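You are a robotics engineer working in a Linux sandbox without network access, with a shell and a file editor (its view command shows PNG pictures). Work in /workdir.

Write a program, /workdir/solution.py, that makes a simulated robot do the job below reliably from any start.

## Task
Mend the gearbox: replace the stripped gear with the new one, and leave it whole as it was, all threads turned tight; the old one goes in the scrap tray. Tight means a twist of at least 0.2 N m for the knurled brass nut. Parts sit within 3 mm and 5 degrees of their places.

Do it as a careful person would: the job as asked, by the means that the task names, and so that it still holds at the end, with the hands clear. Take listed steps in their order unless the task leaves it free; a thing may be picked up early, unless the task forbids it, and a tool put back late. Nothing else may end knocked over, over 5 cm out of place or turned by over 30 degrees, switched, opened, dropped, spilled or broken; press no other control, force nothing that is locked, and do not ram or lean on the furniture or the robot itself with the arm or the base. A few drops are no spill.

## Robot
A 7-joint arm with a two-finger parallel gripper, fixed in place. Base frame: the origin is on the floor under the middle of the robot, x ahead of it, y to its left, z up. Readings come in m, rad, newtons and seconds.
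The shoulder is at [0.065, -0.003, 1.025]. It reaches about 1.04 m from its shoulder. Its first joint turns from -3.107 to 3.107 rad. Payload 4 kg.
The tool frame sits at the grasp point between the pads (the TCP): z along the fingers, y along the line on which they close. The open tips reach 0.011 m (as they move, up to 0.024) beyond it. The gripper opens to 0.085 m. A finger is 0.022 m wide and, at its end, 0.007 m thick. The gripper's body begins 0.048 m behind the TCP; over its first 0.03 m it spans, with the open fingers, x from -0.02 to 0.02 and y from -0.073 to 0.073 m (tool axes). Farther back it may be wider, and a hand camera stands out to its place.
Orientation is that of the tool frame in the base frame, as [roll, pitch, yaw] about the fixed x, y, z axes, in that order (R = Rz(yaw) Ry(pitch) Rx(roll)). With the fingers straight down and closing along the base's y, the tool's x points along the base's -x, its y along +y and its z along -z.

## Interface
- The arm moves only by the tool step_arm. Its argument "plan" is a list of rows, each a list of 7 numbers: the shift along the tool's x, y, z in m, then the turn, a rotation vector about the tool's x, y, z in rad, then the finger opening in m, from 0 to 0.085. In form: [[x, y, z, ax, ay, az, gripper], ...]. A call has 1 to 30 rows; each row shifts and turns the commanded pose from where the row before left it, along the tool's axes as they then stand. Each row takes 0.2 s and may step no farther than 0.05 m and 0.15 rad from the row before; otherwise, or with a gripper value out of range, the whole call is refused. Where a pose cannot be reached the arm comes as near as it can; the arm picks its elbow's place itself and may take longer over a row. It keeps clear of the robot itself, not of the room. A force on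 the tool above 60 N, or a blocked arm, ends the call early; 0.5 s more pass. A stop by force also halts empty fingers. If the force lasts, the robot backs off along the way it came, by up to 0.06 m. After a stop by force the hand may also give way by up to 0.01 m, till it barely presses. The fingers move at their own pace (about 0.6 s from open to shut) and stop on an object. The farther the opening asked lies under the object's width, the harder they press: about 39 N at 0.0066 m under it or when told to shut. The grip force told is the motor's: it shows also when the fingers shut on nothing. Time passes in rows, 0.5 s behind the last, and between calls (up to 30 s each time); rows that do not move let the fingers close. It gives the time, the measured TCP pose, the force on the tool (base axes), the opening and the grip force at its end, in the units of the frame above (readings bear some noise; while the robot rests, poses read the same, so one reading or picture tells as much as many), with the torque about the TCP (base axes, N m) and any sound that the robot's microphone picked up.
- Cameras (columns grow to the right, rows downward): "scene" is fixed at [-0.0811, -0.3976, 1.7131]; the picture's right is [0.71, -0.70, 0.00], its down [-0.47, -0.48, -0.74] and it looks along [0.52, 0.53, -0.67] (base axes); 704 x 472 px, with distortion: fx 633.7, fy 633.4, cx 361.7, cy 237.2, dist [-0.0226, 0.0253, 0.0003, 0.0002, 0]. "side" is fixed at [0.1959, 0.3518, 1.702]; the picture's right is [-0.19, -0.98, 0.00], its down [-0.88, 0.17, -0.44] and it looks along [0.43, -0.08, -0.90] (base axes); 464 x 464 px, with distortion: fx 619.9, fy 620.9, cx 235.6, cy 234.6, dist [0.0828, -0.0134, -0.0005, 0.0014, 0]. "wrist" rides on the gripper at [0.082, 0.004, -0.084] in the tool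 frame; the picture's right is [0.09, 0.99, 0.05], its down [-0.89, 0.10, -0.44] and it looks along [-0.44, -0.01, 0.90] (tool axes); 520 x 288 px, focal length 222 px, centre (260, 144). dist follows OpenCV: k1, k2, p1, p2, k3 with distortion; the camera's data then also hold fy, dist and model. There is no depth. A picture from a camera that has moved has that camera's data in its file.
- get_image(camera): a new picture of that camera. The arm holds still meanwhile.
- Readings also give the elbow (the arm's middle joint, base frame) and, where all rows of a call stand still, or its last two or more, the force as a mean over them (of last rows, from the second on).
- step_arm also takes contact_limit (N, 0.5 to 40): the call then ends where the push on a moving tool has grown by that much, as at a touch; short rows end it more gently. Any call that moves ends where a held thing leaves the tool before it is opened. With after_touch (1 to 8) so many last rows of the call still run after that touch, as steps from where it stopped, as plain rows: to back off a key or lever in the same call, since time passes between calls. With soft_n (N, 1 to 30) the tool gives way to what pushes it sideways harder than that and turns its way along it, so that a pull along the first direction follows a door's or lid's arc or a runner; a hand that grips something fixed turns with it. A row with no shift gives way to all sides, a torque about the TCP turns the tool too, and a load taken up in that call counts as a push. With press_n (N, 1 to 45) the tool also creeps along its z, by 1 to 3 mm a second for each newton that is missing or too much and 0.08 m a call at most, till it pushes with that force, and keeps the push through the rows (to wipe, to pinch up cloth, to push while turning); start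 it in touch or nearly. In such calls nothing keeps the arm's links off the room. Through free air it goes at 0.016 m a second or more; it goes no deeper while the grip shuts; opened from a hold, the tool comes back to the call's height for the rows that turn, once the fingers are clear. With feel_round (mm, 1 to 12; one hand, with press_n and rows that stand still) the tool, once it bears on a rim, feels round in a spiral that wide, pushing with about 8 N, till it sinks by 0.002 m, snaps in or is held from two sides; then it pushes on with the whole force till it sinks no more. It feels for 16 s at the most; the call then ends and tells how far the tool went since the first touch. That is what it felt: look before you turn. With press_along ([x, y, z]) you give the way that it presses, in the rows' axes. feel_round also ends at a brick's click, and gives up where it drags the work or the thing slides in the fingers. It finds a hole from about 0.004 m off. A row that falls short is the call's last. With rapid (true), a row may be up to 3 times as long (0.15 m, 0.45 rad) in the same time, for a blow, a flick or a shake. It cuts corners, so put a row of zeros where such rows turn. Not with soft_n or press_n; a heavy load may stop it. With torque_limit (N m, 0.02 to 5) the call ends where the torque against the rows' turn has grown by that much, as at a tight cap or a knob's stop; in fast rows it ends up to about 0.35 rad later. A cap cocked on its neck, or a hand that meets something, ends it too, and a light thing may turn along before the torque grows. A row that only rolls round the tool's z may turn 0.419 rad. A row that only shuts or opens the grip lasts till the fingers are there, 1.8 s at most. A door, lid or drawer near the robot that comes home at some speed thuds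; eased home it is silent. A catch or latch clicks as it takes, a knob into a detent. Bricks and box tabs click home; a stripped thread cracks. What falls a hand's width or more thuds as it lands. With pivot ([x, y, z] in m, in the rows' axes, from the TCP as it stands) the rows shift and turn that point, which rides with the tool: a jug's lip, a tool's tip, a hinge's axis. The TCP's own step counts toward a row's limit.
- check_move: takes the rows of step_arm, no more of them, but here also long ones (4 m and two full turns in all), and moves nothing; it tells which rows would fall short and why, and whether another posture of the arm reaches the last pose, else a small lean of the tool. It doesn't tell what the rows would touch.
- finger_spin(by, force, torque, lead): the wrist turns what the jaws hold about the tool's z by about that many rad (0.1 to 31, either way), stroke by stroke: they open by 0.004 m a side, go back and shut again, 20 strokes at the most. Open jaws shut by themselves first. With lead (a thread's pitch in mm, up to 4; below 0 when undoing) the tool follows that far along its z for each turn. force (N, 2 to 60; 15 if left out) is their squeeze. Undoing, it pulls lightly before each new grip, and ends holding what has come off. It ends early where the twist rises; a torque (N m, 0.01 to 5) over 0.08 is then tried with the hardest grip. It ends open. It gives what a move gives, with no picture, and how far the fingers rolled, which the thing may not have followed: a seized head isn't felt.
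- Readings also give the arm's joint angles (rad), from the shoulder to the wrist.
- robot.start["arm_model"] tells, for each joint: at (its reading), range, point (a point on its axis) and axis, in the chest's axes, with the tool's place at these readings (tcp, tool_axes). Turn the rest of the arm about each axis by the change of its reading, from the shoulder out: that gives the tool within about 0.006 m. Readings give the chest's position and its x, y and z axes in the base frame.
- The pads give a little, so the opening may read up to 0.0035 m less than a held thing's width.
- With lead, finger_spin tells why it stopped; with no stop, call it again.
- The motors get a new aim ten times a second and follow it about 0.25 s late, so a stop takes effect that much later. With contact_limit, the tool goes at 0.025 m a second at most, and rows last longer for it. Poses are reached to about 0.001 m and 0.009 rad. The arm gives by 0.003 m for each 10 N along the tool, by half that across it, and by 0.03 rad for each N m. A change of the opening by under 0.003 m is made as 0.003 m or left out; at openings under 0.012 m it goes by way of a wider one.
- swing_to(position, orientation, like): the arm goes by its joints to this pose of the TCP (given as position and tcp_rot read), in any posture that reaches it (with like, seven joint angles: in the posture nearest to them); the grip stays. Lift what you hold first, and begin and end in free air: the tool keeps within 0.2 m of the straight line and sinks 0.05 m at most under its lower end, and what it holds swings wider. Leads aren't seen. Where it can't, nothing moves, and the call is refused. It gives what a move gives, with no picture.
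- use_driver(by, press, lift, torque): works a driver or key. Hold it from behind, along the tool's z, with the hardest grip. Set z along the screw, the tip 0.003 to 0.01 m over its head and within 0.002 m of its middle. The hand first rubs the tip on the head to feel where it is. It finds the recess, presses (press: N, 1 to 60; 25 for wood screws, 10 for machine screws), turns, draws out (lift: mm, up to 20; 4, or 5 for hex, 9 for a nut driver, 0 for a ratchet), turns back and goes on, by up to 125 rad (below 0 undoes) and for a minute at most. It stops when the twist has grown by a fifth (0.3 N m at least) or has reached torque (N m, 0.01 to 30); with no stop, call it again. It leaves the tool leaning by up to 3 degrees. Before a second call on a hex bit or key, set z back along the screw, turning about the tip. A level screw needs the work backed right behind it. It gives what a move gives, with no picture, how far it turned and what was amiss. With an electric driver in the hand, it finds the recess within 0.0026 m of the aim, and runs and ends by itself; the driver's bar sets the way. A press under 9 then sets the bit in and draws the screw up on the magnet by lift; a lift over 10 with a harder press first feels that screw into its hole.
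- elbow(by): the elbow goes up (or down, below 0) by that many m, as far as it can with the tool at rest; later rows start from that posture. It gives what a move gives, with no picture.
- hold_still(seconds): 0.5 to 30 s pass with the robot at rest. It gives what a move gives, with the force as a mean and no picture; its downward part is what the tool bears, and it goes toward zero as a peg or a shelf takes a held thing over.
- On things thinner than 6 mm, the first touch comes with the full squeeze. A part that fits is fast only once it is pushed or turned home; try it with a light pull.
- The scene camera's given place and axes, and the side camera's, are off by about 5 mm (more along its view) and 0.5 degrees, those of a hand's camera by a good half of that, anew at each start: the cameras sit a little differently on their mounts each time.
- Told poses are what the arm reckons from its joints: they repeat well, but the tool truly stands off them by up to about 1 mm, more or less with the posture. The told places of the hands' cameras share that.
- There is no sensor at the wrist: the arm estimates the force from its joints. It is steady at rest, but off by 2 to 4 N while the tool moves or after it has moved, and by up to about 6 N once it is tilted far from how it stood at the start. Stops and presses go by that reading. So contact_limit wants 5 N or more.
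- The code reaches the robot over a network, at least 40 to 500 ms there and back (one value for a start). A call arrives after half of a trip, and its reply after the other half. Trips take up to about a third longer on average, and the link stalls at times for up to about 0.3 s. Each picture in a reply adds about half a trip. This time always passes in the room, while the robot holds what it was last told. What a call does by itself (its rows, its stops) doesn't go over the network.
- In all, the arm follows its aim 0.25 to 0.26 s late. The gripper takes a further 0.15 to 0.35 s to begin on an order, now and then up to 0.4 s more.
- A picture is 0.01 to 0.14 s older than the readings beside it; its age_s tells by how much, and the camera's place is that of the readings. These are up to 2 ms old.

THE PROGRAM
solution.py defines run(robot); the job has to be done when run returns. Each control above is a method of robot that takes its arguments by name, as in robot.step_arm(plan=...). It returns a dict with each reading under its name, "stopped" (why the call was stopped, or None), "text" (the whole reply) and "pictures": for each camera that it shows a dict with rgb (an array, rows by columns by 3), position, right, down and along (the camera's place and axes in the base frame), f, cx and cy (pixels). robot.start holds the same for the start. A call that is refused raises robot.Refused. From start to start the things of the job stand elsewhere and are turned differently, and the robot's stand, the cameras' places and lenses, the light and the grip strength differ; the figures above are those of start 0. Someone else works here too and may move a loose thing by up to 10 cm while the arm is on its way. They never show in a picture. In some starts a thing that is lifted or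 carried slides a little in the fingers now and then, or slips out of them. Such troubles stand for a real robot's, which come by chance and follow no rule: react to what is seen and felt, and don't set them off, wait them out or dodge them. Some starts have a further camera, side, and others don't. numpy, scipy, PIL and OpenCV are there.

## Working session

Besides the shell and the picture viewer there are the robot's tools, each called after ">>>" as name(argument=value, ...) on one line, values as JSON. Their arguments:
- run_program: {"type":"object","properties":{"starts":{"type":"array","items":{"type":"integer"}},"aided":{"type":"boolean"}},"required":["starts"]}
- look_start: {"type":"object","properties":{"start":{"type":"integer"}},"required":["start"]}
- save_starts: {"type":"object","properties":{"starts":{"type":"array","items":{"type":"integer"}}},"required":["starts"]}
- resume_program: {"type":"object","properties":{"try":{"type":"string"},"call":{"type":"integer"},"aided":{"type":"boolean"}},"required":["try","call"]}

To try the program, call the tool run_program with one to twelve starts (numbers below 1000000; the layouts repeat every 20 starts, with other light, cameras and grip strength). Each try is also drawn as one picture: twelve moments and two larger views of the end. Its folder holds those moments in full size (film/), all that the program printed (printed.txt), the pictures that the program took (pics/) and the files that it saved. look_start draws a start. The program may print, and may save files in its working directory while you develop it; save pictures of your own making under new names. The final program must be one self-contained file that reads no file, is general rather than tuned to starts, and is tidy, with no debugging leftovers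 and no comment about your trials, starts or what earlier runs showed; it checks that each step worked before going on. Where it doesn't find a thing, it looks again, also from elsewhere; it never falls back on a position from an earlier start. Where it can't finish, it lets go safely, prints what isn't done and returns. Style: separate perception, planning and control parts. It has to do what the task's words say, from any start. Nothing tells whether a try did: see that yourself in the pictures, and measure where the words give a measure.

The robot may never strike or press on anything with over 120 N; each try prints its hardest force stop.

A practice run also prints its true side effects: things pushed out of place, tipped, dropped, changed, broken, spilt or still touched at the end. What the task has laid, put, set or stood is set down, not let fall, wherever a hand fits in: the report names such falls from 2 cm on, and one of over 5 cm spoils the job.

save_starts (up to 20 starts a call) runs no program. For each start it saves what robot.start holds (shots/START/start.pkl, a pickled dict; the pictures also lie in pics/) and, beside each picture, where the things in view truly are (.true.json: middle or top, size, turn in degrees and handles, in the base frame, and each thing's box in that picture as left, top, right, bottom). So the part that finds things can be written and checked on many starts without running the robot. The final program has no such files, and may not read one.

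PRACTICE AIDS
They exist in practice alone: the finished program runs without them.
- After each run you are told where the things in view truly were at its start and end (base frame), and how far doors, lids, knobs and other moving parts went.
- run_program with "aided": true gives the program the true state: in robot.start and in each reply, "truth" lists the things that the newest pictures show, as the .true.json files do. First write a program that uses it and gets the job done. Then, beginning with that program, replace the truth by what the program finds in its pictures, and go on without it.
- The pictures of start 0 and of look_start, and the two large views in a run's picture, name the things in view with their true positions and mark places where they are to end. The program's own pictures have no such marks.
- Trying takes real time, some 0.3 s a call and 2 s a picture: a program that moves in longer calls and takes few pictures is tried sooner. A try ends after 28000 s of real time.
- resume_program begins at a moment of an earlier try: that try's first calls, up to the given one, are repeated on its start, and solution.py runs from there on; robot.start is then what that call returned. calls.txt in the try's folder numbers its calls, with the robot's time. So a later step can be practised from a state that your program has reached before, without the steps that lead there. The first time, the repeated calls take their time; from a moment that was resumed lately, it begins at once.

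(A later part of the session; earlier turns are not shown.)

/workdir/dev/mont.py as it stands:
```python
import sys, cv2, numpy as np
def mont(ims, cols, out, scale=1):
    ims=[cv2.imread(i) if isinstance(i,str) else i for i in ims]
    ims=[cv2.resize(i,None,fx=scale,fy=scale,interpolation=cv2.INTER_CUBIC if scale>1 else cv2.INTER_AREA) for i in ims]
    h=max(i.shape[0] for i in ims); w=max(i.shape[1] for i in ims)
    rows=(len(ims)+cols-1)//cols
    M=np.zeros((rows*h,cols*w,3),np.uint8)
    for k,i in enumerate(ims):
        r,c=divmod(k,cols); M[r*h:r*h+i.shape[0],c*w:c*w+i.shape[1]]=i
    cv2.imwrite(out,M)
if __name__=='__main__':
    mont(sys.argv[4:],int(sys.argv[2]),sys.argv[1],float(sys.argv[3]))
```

View /workdir/view/a.png

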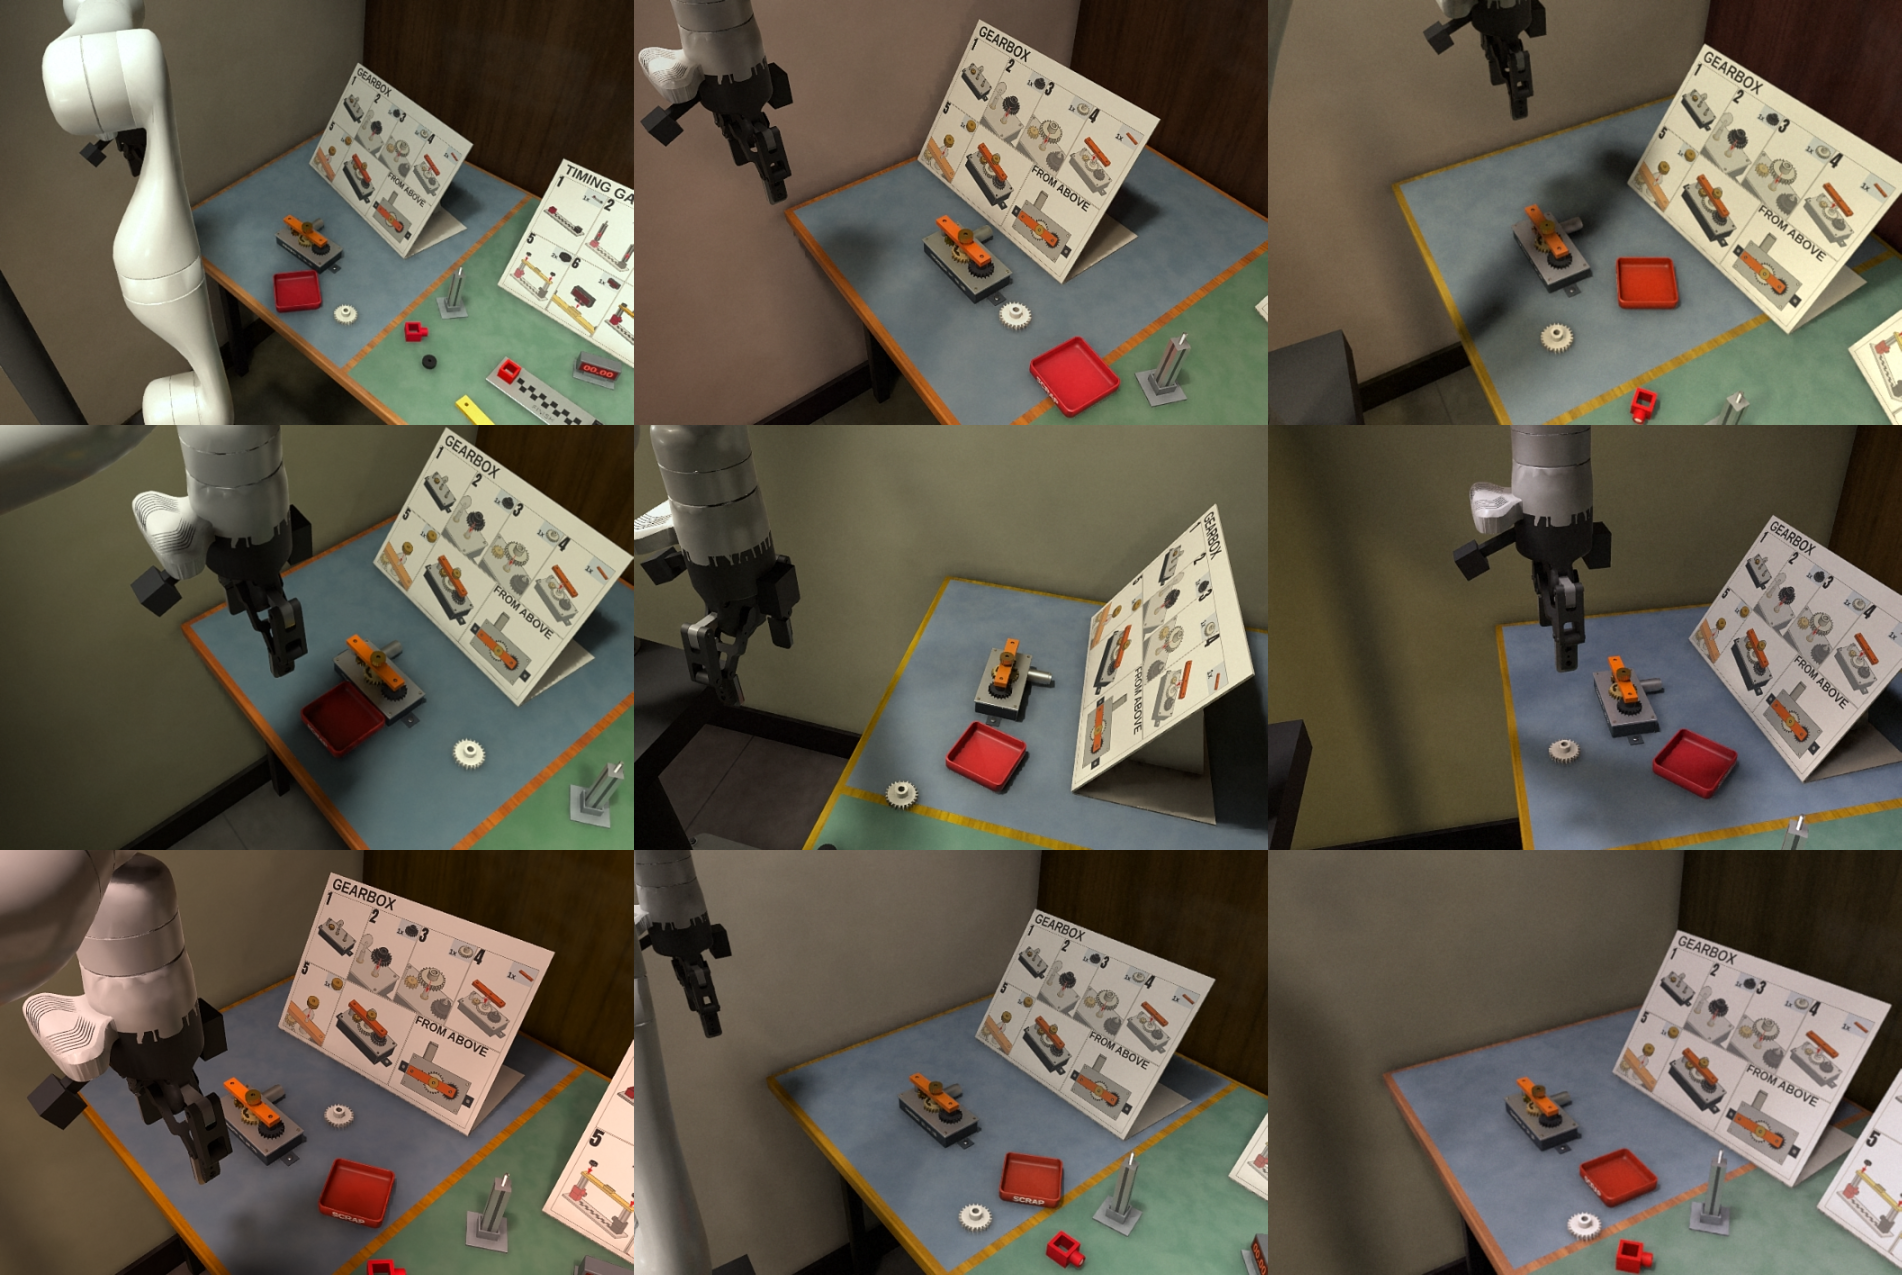

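View /workdir/view/b.png

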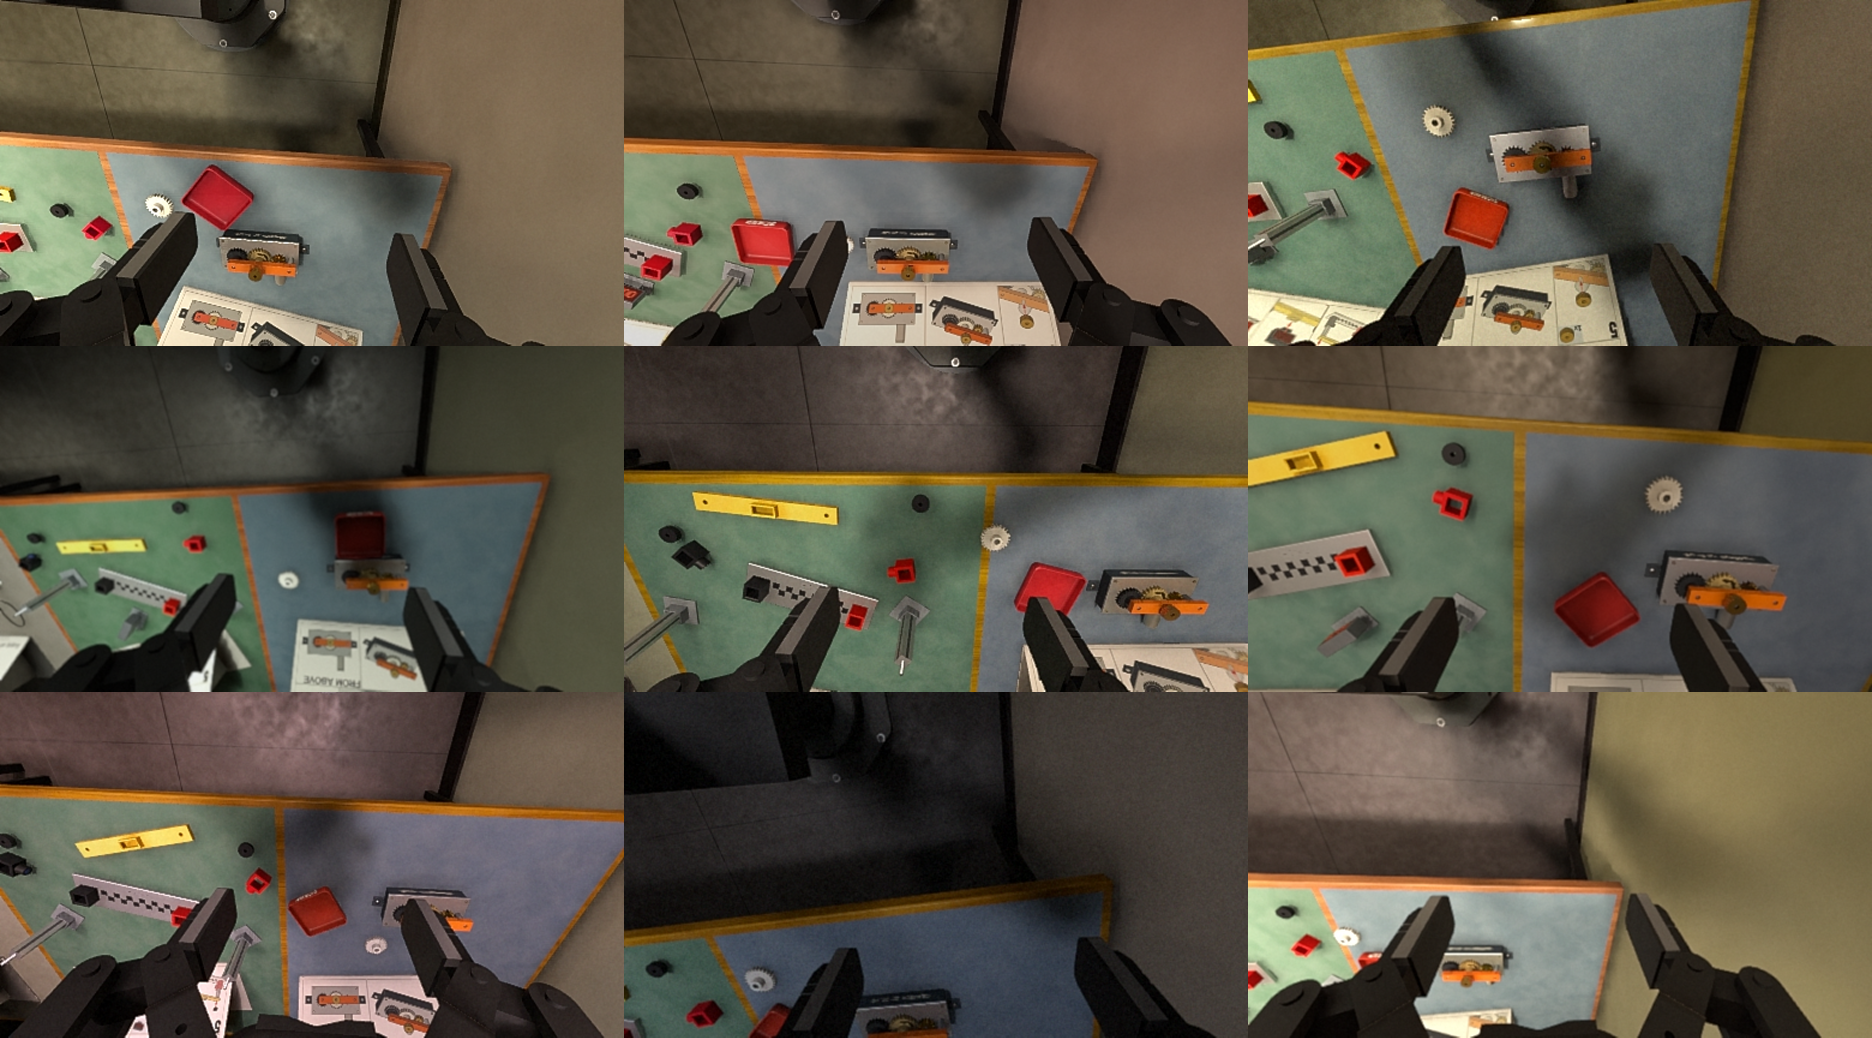

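View /workdir/view/c.png

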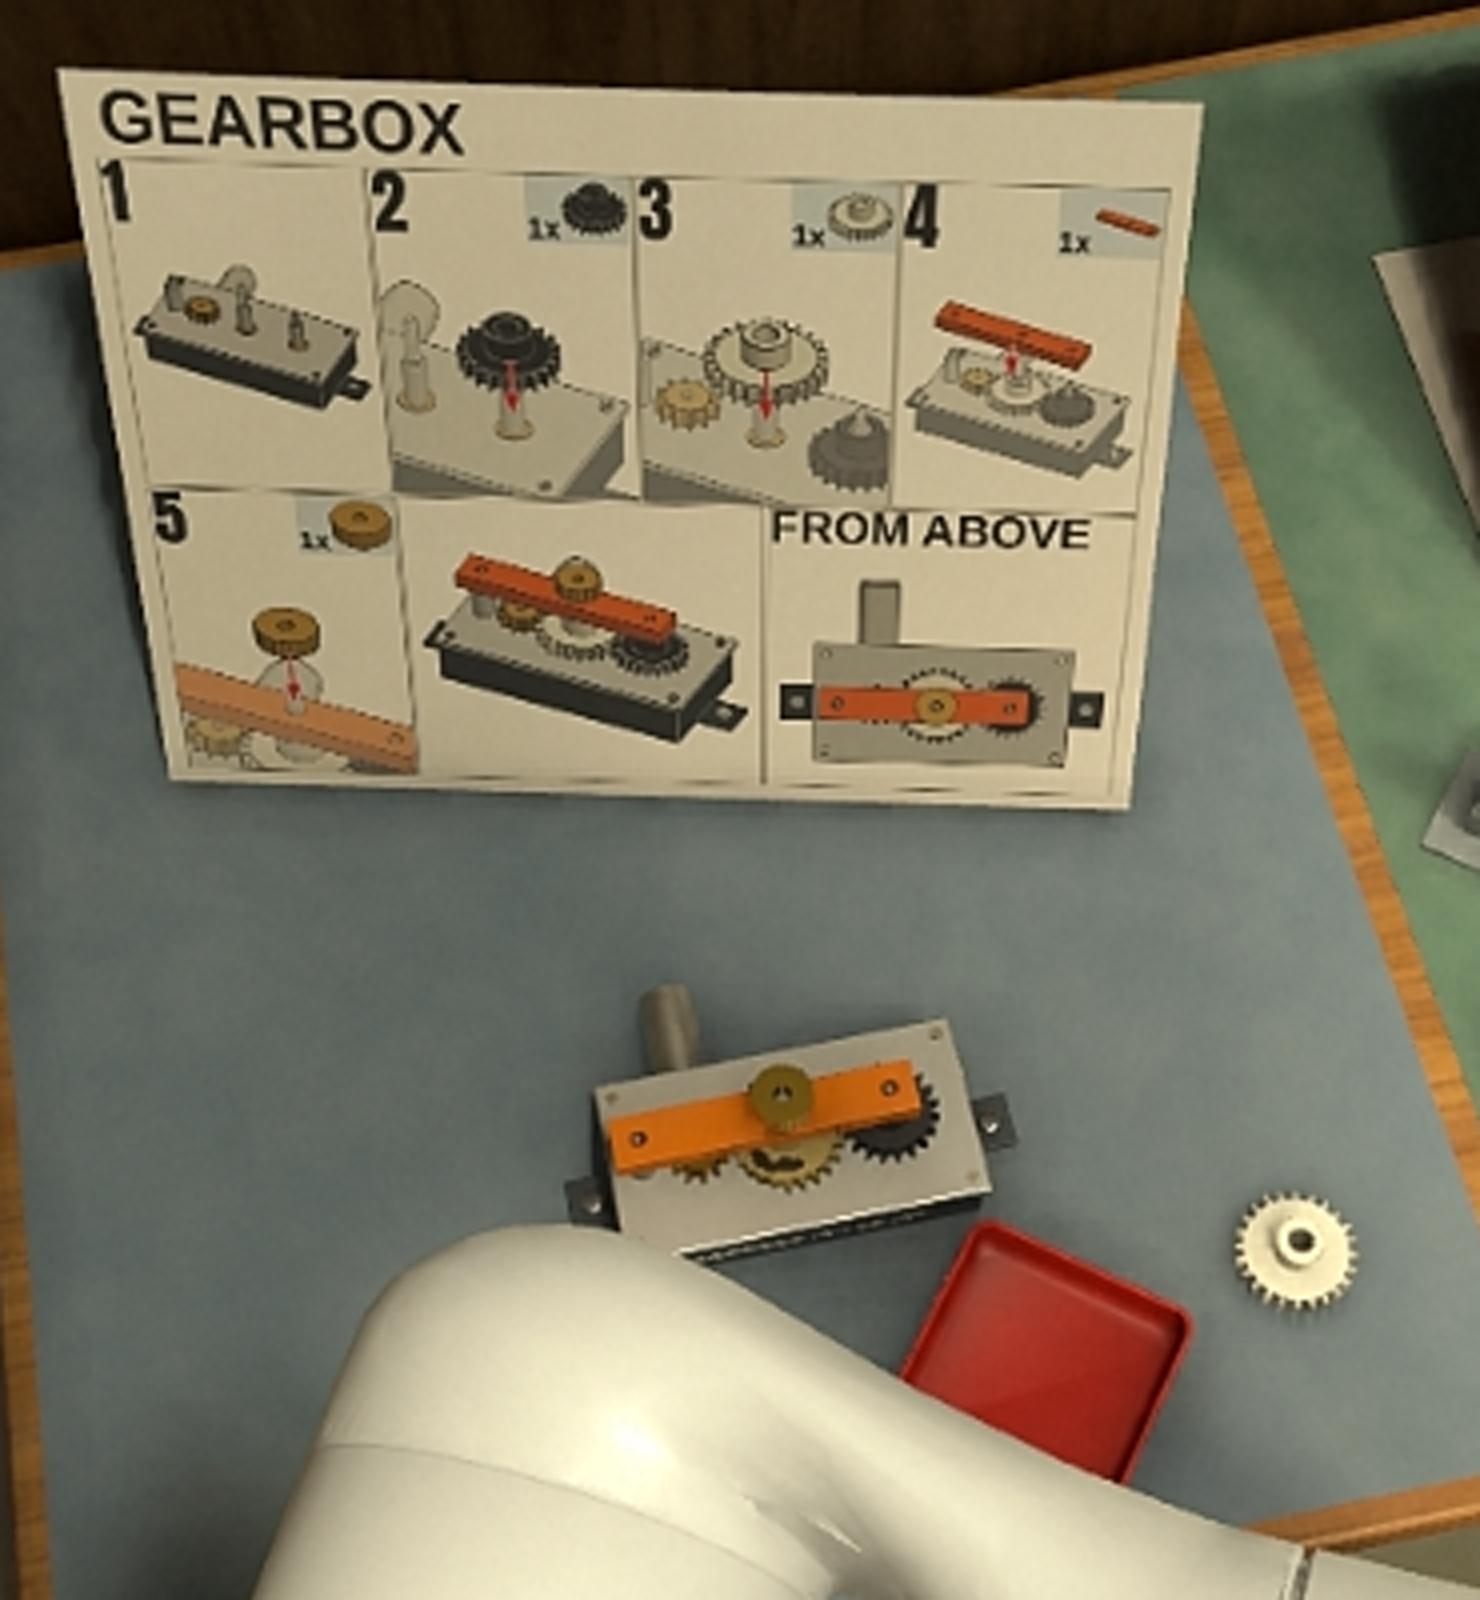

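```bash
cd /workdir && python3 - <<'E'
import pickle, numpy as np
from scipy.spatial.transform import Rotation as Ro
np.set_printoptions(precision=4,suppress=True)
for s in range(10):
    st=pickle.load(open(f'shots/{s}/start.pkl','rb'))
    R=Ro.from_euler('xyz',st['tcp_rot']).as_matrix(); p=np.array(st['position']); w=st['pictures']['wrist']
    print(s,R.T@(w['position']-p),R.T@w['along'],R.T@w['right'],w['f'],w['rgb'].shape,w.get('dist'), st['pictures']['scene']['rgb'].shape, st['pictures']['scene']['position'],st['pictures']['scene']['f'],st['pictures']['scene'].get('model'))
E
cat > dev/lib0.py <<'E'
import pickle, numpy as np, cv2
from scipy.spatial.transform import Rotation as Ro
np.set_printoptions(precision=4,suppress=True,linewidth=200)
def Rdown(yaw, tilt=0.0):
    return (Ro.from_euler('z',yaw)*Ro.from_matrix(np.diag([-1.,1,-1]))*Ro.from_euler('y',tilt)).as_matrix()
class A:
    def __init__(s,robot):
        s.r=robot; s.last=robot.start; s.g=0.085; s.n=0; s.truth={}
        s.upd(robot.start)
    def upd(s,o,show=False):
        if 'position' in o:
            s.last=o; s.p=np.array(o['position']); s.R=Ro.from_euler('xyz',o['tcp_rot']).as_matrix()
        for t in (o.get('truth') or {}).get('things',[]) if isinstance(o.get('truth'),dict) else (o.get('truth') or []):
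            if 'centre' in t: s.truth[t['name']]=t
        if show: print('   >>',o['text'].split('joint angles')[0].replace('\n',' | '), '||', o['text'].split('chest axes')[-1][56:].replace('\n',' | '), 'STOP',o['stopped'], list(o.get('pictures') or {}))
        return o
    def rows(s,p,R,step=0.04,astep=0.14,g=None):
        g=s.g if g is None else g
        d=np.asarray(p)-s.p; rv=Ro.from_matrix(s.R.T@R).as_rotvec()
        n=max(1,int(np.ceil(max(np.linalg.norm(d)/step,np.linalg.norm(rv)/astep))))
        out=[];Rc=s.R
        for i in range(n):
            out.append([*map(float,Rc.T@d/n),*map(float,rv/n),g]); Rc=Rc@Ro.from_rotvec(rv/n).as_matrix()
        return out
    def go(s,p,R=None,g=None,step=0.04,show=True,**kw):
        R=s.R if R is None else R
        if g is not None: s.g=g
        rows=s.rows(p,R,step)
        while rows:
            o=s.upd(s.r.step_arm(plan=rows[:30],**kw),show); rows=rows[30:]
            if o['stopped']: break
        if show: print('   err',1000*(s.p-p),Ro.from_matrix(s.R@R.T).as_rotvec())
        return o
    def grip(s,g):
        s.g=g
        return s.upd(s.r.step_arm(plan=[[0,0,0,0,0,0,g]]),True)
    def pic(s,name,cam='wrist'):
        o=s.upd(s.r.get_image(camera=cam))
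        pickle.dump(dict(o,pose=(s.p,s.R)),open(f'p{s.n:02d}_{name}.pkl','wb')); s.n+=1
        return o
E
cat dev/lib0.py > solution.py; cat >> solution.py <<'E'
def run(robot):
    a=A(robot)
    print(robot.start['truth'])
    n=np.array(a.truth['knurled brass nut']['centre'])
    a.go(n+[0,0,0.15],Rdown(0)); o=a.pic('hi'); print(o.keys(), o['text'])
    a.go(n+[0,0,0.15],Rdown(0))
    a.go(n+[0,0,0.04],Rdown(0)); a.pic('lo')
    a.go(n+[0.05,0,0.04],Rdown(0)); a.pic('lo2')
    a.go(n+[0,0,0.04],Rdown(1.2)); a.pic('lo3')
    a.go(n+[0,0,0.04],Rdown(-1.2)); a.pic('lo4')
    a.go(n+[0,0,0.04],Rdown(0),g=0.045); a.pic('lo5')
    a.go(n+[0,0,0.018],Rdown(0),contact_limit=8); a.pic('lo6')
    a.grip(0.021); a.pic('grip')
    o=a.upd(robot.finger_spin(by=-6.0,force=40,lead=-1.0),True)
    print(o['text']); print(a.truth['knurled brass nut'])
    a.pic('spun'); print(a.truth['knurled brass nut'])
E
```

```text
0 [ 0.0819  0.0037 -0.0842] [-0.4406 -0.0079  0.8976] [0.0861 0.9951 0.0511] 222.5 (288, 520, 3) None (472, 704, 3) [-0.0811 -0.3976  1.7131] 633.7 radial
1 [ 0.0769 -0.0013 -0.0815] [-0.4715  0.0252  0.8814] [-0.0006  0.9996 -0.0289] 223.4 (288, 520, 3) None (472, 704, 3) [ 0.1737 -0.2585  1.4825] 646.4 radial
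2 [ 0.0815  0.005  -0.0835] [-0.3594 -0.0043  0.9331] [-0.0173  0.9999 -0.0021] 214.4 (288, 520, 3) None (472, 704, 3) [ 0.2997 -0.3998  1.5123] 640.0 radial
3 [ 0.0777  0.0046 -0.0843] [-0.3951 -0.0691  0.916 ] [0.0242 0.9961 0.0856] 198.2 (288, 520, 3) None (472, 704, 3) [ 0.2521 -0.0811  1.5478] 659.4 radial
4 [ 0.0832 -0.0007 -0.0851] [-0.3721  0.022   0.928 ] [0.0592 0.9982 0.0002] 222.0 (288, 520, 3) None (472, 704, 3) [ 0.774  -0.4023  1.4303] 640.0 radial
5 [ 0.0768  0.003  -0.0844] [-0.36   -0.0319  0.9324] [0.0042 0.9994 0.0357] 244.8 (288, 520, 3) None (472, 704, 3) [ 0.4403 -0.5864  1.3482] 621.2 radial
6 [ 0.077  -0.0038 -0.0858] [-0.4767 -0.0263  0.8787] [0.0343 0.9982 0.0484] 200.0 (288, 520, 3) None (472, 704, 3) [ 0.329  -0.3397  1.4348] 633.7 radial
7 [ 0.0833 -0.0028 -0.0812] [-0.3829 -0.06    0.9218] [-0.0804  0.9962  0.0315] 237.6 (288, 520, 3) None (472, 704, 3) [ 0.121  -0.3519  1.395 ] 621.2 radial
8 [ 0.0767  0.003  -0.082 ] [-0.4987  0.057   0.8649] [ 0.0274  0.9984 -0.0499] 214.3 (288, 520, 3) None (472, 704, 3) [ 0.2621 -0.539   1.3733] 652.9 radial
9 [ 0.0828 -0.0031 -0.0859] [-0.3542 -0.0021  0.9352] [-0.0462  0.9988 -0.0152] 238.1 (288, 520, 3) None (472, 704, 3) [ 0.2609 -0.5427  1.348 ] 633.7 radial
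```

>>> run_program(starts=[0], aided=true)

```text
start 0: the program ran to its end; ended at 60 s after 19 calls; force stops 0; side effects: the hand isn't clear of gd bridge; picture: runs/002_start0/film.png
truly, at the start (base frame, m): output gear middle [0.556, 0.26, 0.78], turned -88.0 degrees; new gear middle [0.478, 0.107, 0.748], turned 82.0 degrees; bearing bridge middle [0.554, 0.311, 0.796], turned -88.0 degrees; knurled brass nut middle [0.554, 0.303, 0.81], turned 148.0 degrees; stripped gear middle [0.554, 0.303, 0.78], turned -88.0 degrees; scrap tray top [0.445, 0.222, 0.742], turned 143.0 degrees; scrap tray middle [0.445, 0.222, 0.749], turned 143.0 degrees
truly, at the end (base frame, m): output gear middle [0.556, 0.26, 0.78], turned -88.0 degrees; new gear middle [0.478, 0.107, 0.748], turned 82.0 degrees; bearing bridge middle [0.554, 0.311, 0.796], turned -88.0 degrees; knurled brass nut middle [0.554, 0.303, 0.811], turned 131.0 degrees; stripped gear middle [0.554, 0.303, 0.78], turned -88.0 degrees; scrap tray top [0.445, 0.222, 0.742], turned 143.0 degrees; scrap tray middle [0.445, 0.222, 0.749], turned 143.0 degrees; leaflet middle [0.83, 0.311, 0.872], turned -103.0 degrees; red lamp middle [0.545, -0.027, 0.751], turned -45.0 degrees; square pillar middle [0.655, -0.036, 0.805], turned -129.0 degrees; pillar stand middle [0.655, -0.036, 0.748], turned -129.0 degrees; knurled nut middle [0.509, -0.088, 0.746], turned -36.0 degrees
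_force: [-1.2, 1.5, -1.0] | moment: [-0.41, -0.42, 0.01] | gripper_width: 0.0851 | grip_force: 0.0 |  ||  STOP None []
   err [-0.2 -0.1 -0.6] [ 0.0006 -0.     -0.0016]
   >> time_s: 9.4 | position: [0.5549, 0.3026, 0.8506] | tcp_rot: [-3.137, 0.002, -1.941] | wrist_force: [0.3, 1.4, -0.2] | moment: [-0.2, -0.08, 0.05] | gripper_width: 0.0851 | grip_force: 0.2 |  || .0]] STOP None []
   err [ 0.9 -0.4  0.6] [ 0.0002 -0.005   0.0006]
   >> time_s: 14.0 | position: [0.5532, 0.3041, 0.8506] | tcp_rot: [3.141, 0.005, 1.944] | wrist_force: [-0.7, 2.1, -1.4] | moment: [-0.38, -0.25, 0.05] | gripper_width: 0.0851 | grip_force: 0.1 |  ||  STOP None []
   err [-0.8  1.1  0.6] [-0.0044 -0.0024  0.0024]
   >> time_s: 16.7 | position: [0.5543, 0.3028, 0.8497] | tcp_rot: [3.136, -0.004, -3.142] | wrist_force: [1.3, 0.2, -2.3] | moment: [-0.05, 0.22, -0.05] | gripper_width: 0.0452 | grip_force: 0.2 |  ||  STOP None []
   err [ 0.3 -0.2 -0.3] [ 0.0056  0.004  -0.0004]
   >> time_s: 18.6 | position: [0.5532, 0.3027, 0.8278] | tcp_rot: [-3.14, 0.002, 3.14] | wrist_force: [-0.8, -0.4, -0.5] | moment: [0.24, -0.08, -0.02] | gripper_width: 0.0452 | grip_force: 0.1 |  ||  STOP None []
   err [-0.8 -0.3 -0.2] [-0.0016 -0.002  -0.0016]
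   >> time_s: 20.1 | position: [0.553, 0.3032, 0.8278] | tcp_rot: [-3.14, 0.002, 3.14] | wrist_force: [-2.5, 1.1, -0.4] | mean force: [-1.24, 0.17, -0.36] | moment: [0.2, -0.2, -0.1] | gripper_width: 0.0247 | grip_force: 18.4 |  ||  STOP None []
   >> time_s: 59.4 | position: [0.5547, 0.3031, 0.8287] | tcp_rot: [-3.141, 0.004, 2.855] | wrist_force: [0.6, 0.4, -1.4] | mean force: [0.56, 0.34, -1.5] | moment: [-0.09, -0.08, -0.1] | gripper_width: 0.0376 | grip_force: 0.1 |  || ngers rolled: -6.004 | strokes: 3 STOP None []
time_s: 59.4
position: [0.5547, 0.3031, 0.8287]
tcp_rot: [-3.141, 0.004, 2.855]
wrist_force: [0.6, 0.4, -1.4]
mean force: [0.56, 0.34, -1.5]
moment: [-0.09, -0.08, -0.1]
gripper_width: 0.0376
grip_force: 0.1
joint angles: [0.112, 1.068, -0.993, 1.269, 0.887, 1.251, 1.744]
elbow: [0.425, 0.0318, 1.2321]
chest position: [-0.0, -0.0001, 1.0248]
chest axes: [[1.0, 0.0, 0.0], [0.0, 1.0, 0.0], [0.0, 0.0, 1.0]]
fingers rolled: -6.004
strokes: 3
{'name': 'knurled brass nut', 'centre': [0.554, 0.303, 0.811], 'size': [0.025, 0.025, 0.014], 'yaw': 131.0, 'tilt': 0, 'foot_top_z': [0.804, 0.818]}
{'name': 'knurled brass nut', 'centre': [0.554, 0.303, 0.811], 'size': [0.025, 0.025, 0.014], 'yaw': 131.0, 'tilt': 0, 'foot_top_z': [0.804, 0.818]}
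```

```bash
cd /workdir; ls -R runs/002_start0 | head -70; cat runs/002_start0/calls.txt | cut -c1-200; head -c 5000 runs/002_start0/printed.txt
```

```text
runs/002_start0:
calls.txt
film
film.png
p00_hi.pkl
p01_lo.pkl
p02_lo2.pkl
p03_lo3.pkl
p04_lo4.pkl
p05_lo5.pkl
p06_lo6.pkl
p07_grip.pkl
p08_spun.pkl
pics
printed.txt
solution.py

runs/002_start0/film:
00_0s.png
01_0s.png
02_5s.png
03_5s.png
04_14s.png
05_14s.png
06_20s.png
07_20s.png
08_59s.png
09_59s.png
10_60s.png
11_60s.png

runs/002_start0/pics:
000_scene.json
000_scene.png
000_side.json
000_side.png
000_wrist.json
000_wrist.png
002_wrist.json
002_wrist.png
005_wrist.json
005_wrist.png
008_wrist.json
008_wrist.png
010_wrist.json
010_wrist.png
013_wrist.json
013_wrist.png
015_wrist.json
015_wrist.png
017_wrist.json
017_wrist.png
020_wrist.json
020_wrist.png
023_wrist.json
023_wrist.png
1 2.4 s step_arm
2 2.6 s get_image
3 3.6 s step_arm
4 4.8 s step_arm
5 5.0 s get_image
6 6.2 s step_arm
7 6.4 s get_image
8 9.4 s step_arm
9 9.6 s get_image
10 14.0 s step_arm
11 14.2 s get_image
12 16.7 s step_arm
13 16.9 s get_image
14 18.6 s step_arm
15 18.7 s get_image
16 20.1 s step_arm
17 20.3 s get_image
18 59.4 s finger_spin
19 59.5 s get_image
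[{'name': 'output gear', 'centre': [0.556, 0.26, 0.78], 'size': [0.042, 0.042, 0.02], 'yaw': -88.0, 'tilt': 0, 'foot_top_z': [0.77, 0.79]}, {'name': 'new gear', 'centre': [0.478, 0.107, 0.748], 'size': [0.049, 0.049, 0.02], 'yaw': 82.0, 'tilt': 0, 'foot_top_z': [0.738, 0.759]}, {'name': 'bearing bridge', 'centre': [0.554, 0.311, 0.796], 'size': [0.122, 0.021, 0.01], 'yaw': -88.0, 'tilt': 0, 'foot_top_z': [0.791, 0.801]}, {'name': 'knurled brass nut', 'centre': [0.554, 0.303, 0.81], 'size': [0.025, 0.025, 0.014], 'yaw': 148.0, 'tilt': 0, 'foot_top_z': [0.803, 0.817]}, {'name': 'stripped gear', 'centre': [0.554, 0.303, 0.78], 'size': [0.049, 0.049, 0.02], 'yaw': -88.0, 'tilt': 0, 'foot_top_z': [0.77, 0.79]}, {'name': 'scrap tray', 'top': [0.445, 0.222, 0.742], 'size': [0.089, 0.089], 'yaw': 143.0}, {'name': 'scrap tray', 'centre': [0.445, 0.222, 0.749], 'size': [0.096, 0.096, 0.022], 'yaw': 143.0, 'tilt': 0, 'foot_top_z': [0.738, 0.76]}]
   >> time_s: 2.4 | position: [0.5541, 0.3031, 0.9597] | tcp_rot: [3.142, -0.004, -3.14] | wrist_force: [-1.0, 1.8, -1.7] | moment: [-0.41, 0.03, -0.02] | gripper_width: 0.0851 | grip_force: 0.0 |  ||  STOP None []
   err [ 0.1  0.1 -0.3] [-0.0004  0.004   0.0016]
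dict_keys(['stopped', 'text', 'taken', 'truth', 'pictures']) taken
   >> time_s: 3.6 | position: [0.5539, 0.3028, 0.9605] | tcp_rot: [3.141, 0.0, -3.142] | wrist_force: [-1.6, 1.9, -1.6] | moment: [-0.42, -0.13, -0.14] | gripper_width: 0.0851 | grip_force: 0.1 |  ||  STOP None []
   err [-0.1 -0.2  0.5] [ 0.0006 -0.     -0.0004]
   >> time_s: 4.8 | position: [0.5543, 0.3033, 0.8502] | tcp_rot: [3.141, 0.0, -3.142] | wrist_force: [0.0, 0.7, -0.8] | moment: [-0.07, -0.13, -0.12] | gripper_width: 0.0851 | grip_force: 0.0 |  ||  STOP None []
   err [0.3 0.3 0.2] [ 0.0006 -0.     -0.0004]
   >> time_s: 6.2 | position: [0.6038, 0.3029, 0.8494] | tcp_rot: [3.141, 0.0, 3.14] | wrist_force: [-1.2, 1.5, -1.0] | moment: [-0.41, -0.42, 0.01] | gripper_width: 0.0851 | grip_force: 0.0 |  ||  STOP None []
   err [-0.2 -0.1 -0.6] [ 0.0006 -0.     -0.0016]
   >> time_s: 9.4 | position: [0.5549, 0.3026, 0.8506] | tcp_rot: [-3.137, 0.002, -1.941] | wrist_force: [0.3, 1.4, -0.2] | moment: [-0.2, -0.08, 0.05] | gripper_width: 0.0851 | grip_force: 0.2 |  || .0]] STOP None []
   err [ 0.9 -0.4  0.6] [ 0.0002 -0.005   0.0006]
   >> time_s: 14.0 | position: [0.5532, 0.3041, 0.8506] | tcp_rot: [3.141, 0.005, 1.944] | wrist_force: [-0.7, 2.1, -1.4] | moment: [-0.38, -0.25, 0.05] | gripper_width: 0.0851 | grip_force: 0.1 |  ||  STOP None []
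   err [-0.8  1.1  0.6] [-0.0044 -0.0024  0.0024]
   >> time_s: 16.7 | position: [0.5543, 0.3028, 0.8497] | tcp_rot: [3.136, -0.004, -3.142] | wrist_force: [1.3, 0.2, -2.3] | moment: [-0.05, 0.22, -0.05] | gripper_width: 0.0452 | grip_force: 0.2 |  ||  STOP None []
   err [ 0.3 -0.2 -0.3] [ 0.0056  0.004  -0.0004]
   >> time_s: 18.6 | position: [0.5532, 0.3027, 0.8278] | tcp_rot: [-3.14, 0.002, 3.14] | wrist_force: [-0.8, -0.4, -0.5] | moment: [0.24, -0.08, -0.02] | gripper_width: 0.0452 | grip_force: 0.1 |  ||  STOP None []
   err [-0.8 -0.3 -0.2] [-0.0016 -0.002  -0.0016]
   >> time_s: 20.1 | position: [0.553, 0.3032, 0.8278] | tcp_rot: [-3.14, 0.002, 3.14] | wrist_force: [-2.5, 1.1, -0.4] | mean force: [-1.24, 0.17, -0.36] | moment: [0.2, -0.2, -0.1] | gripper_width: 0.0247 | grip_force: 18.4 |  ||  STOP None []
   >> time_s: 59.4 | position: [0.5547, 0.3031, 0.8287] | tcp_rot: [-3.141, 0.004, 2.855] | wrist_force: [0.6, 0.4, -1.4] | mean force: [0.56, 0.34, -1.5] | moment: [-0.09, -0.08, -0.1] | gripper_width: 0.0376 | grip_force: 0.1 |  || ngers rolled: -6.004 | strokes: 3 STOP None []
time_s: 59.4
position: [0.5547, 0.3031, 0.8287]
tcp_rot: [-3.141, 0.004, 2.855]
wrist_force: [0.6, 0.4, -1.4]
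mean force: [0.56, 0.34, -1.5]
moment: [-0.09, -0.08, -0.1]
gripper_width: 0.0376
grip_force: 0.1
joint angles: [0.112, 1.068, -0.993, 1.269, 0.887, 1.251, 1.744]
elbow: [0.425, 0.0318, 1.2321]
chest position: [-0.0, -0.0001, 1.0248]
chest axes: [[1.0, 0.0, 0.0], [0.0, 1.0, 0.0], [0.0, 0.0, 1.0]]
fingers rolled: -6.004
strokes: 3
{'name': 'knurled brass nut', 'centre': [0.554, 0.303, 0.811], 'size': [0.025, 0.025, 0.014], 'yaw': 131.0, 'tilt': 0, 'foot_top_z': [0.804, 0.818]}
{'name': 'knurled brass nut', 'centre': [0.554, 0.303, 0.811], 'size': [0.025, 0.025, 0.014], 'yaw': 131.0, 'tilt': 0, 'foot_top_z': [0.804, 0.818]}
```

View /workdir/runs/002_start0/film.png

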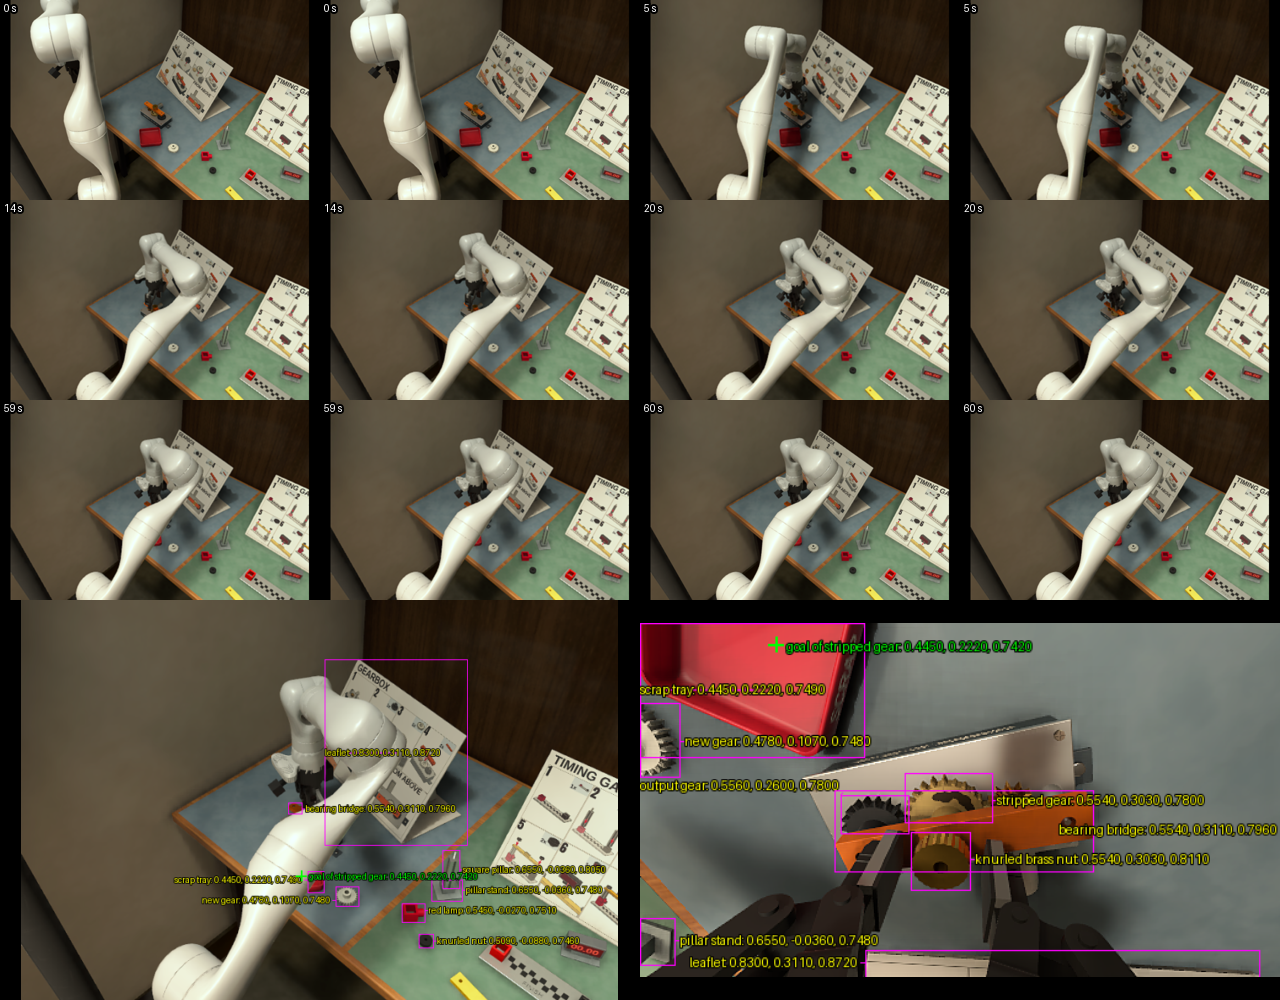

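```bash
cd /workdir && R=runs/002_start0/pics; python3 dev/mont.py view/a.png 2 1.8 $R/002_wrist.png $R/005_wrist.png $R/008_wrist.png $R/010_wrist.png $R/017_wrist.png $R/020_wrist.png; python3 -c "
import pickle
o=pickle.load(open('runs/002_start0/p01_lo.pkl','rb')); print(o['taken'], {k:v for k,v in o['pictures']['wrist'].items() if k!='rgb'})"
```

```text
 {'position': array([0.4723, 0.3072, 0.9335]), 'right': array([-0.0864,  0.9949, -0.0523]), 'down': array([0.8936, 0.1006, 0.4374]), 'along': array([ 0.4404, -0.009 , -0.8977]), 'f': 222.5, 'cx': 260.0, 'cy': 144.0, 'age_s': 0.031}
```

View /workdir/view/a.png

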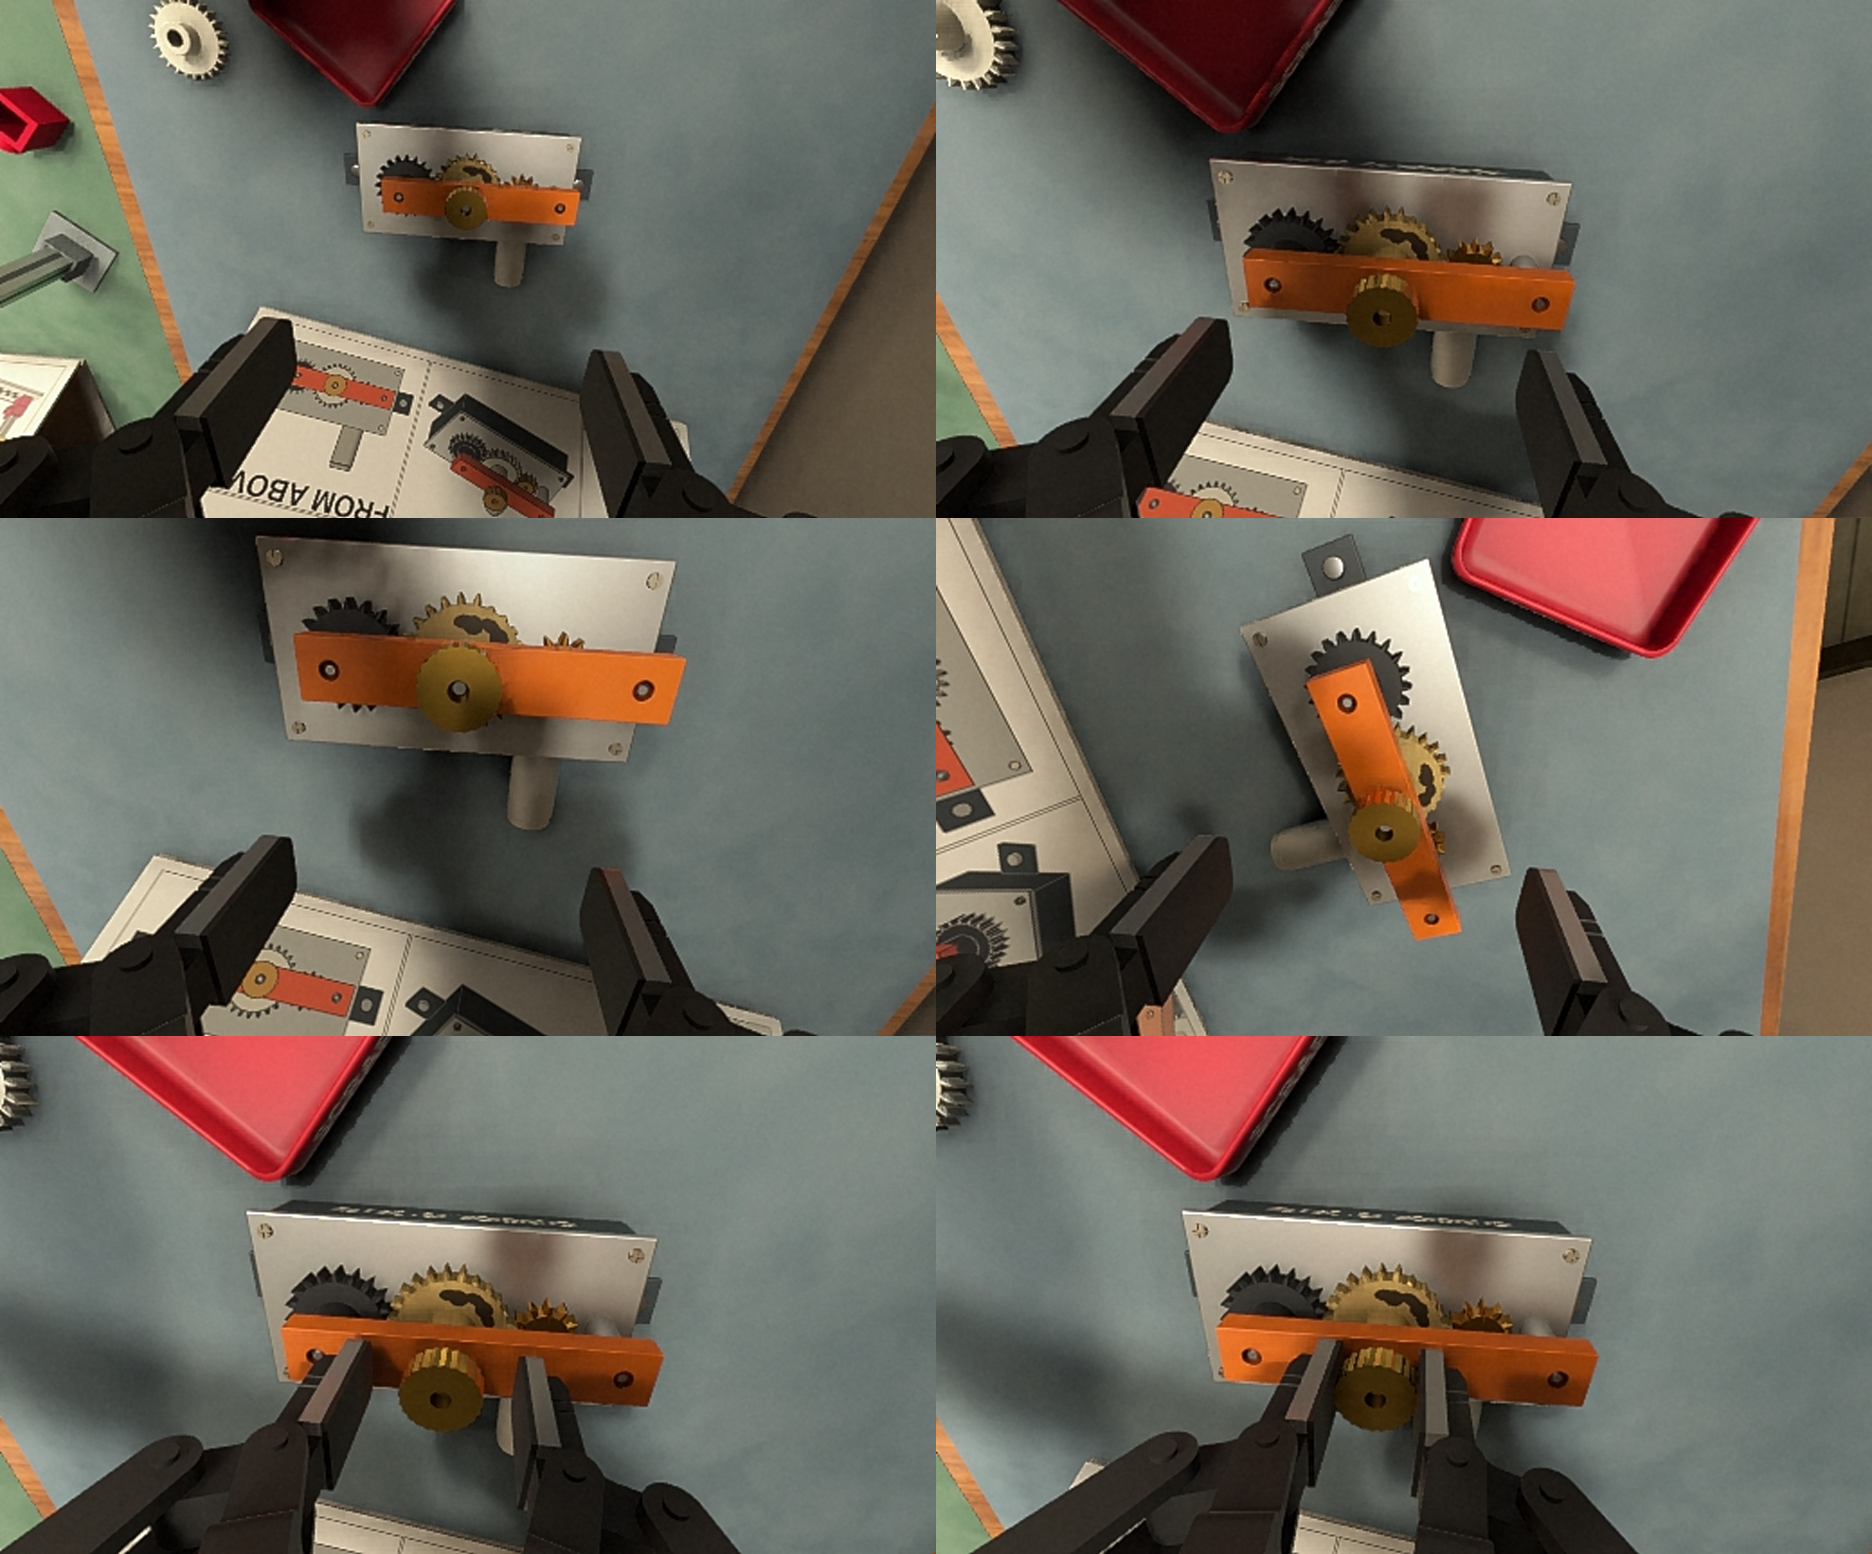

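```bash
cd /workdir && cat dev/lib0.py > solution.py; cat >> solution.py <<'E'
import time
def run(robot):
    a=A(robot); a.g=0.0376
    t0=time.time()
    o=a.upd(robot.finger_spin(by=-31.0,force=20,lead=-1.25),True)
    a.pic('spun'); print(a.truth['knurled brass nut'],time.time()-t0)
    if o['grip_force']<3:
        o=a.upd(robot.finger_spin(by=-31.0,force=20,lead=-1.25),True)
        a.pic('spun'); print(a.truth['knurled brass nut'])
    a.g=0.02
    a.go(a.p+[0,0,0.04]); a.pic('lifted');print(a.truth['knurled brass nut'])
E
```

```text
(no output)
```

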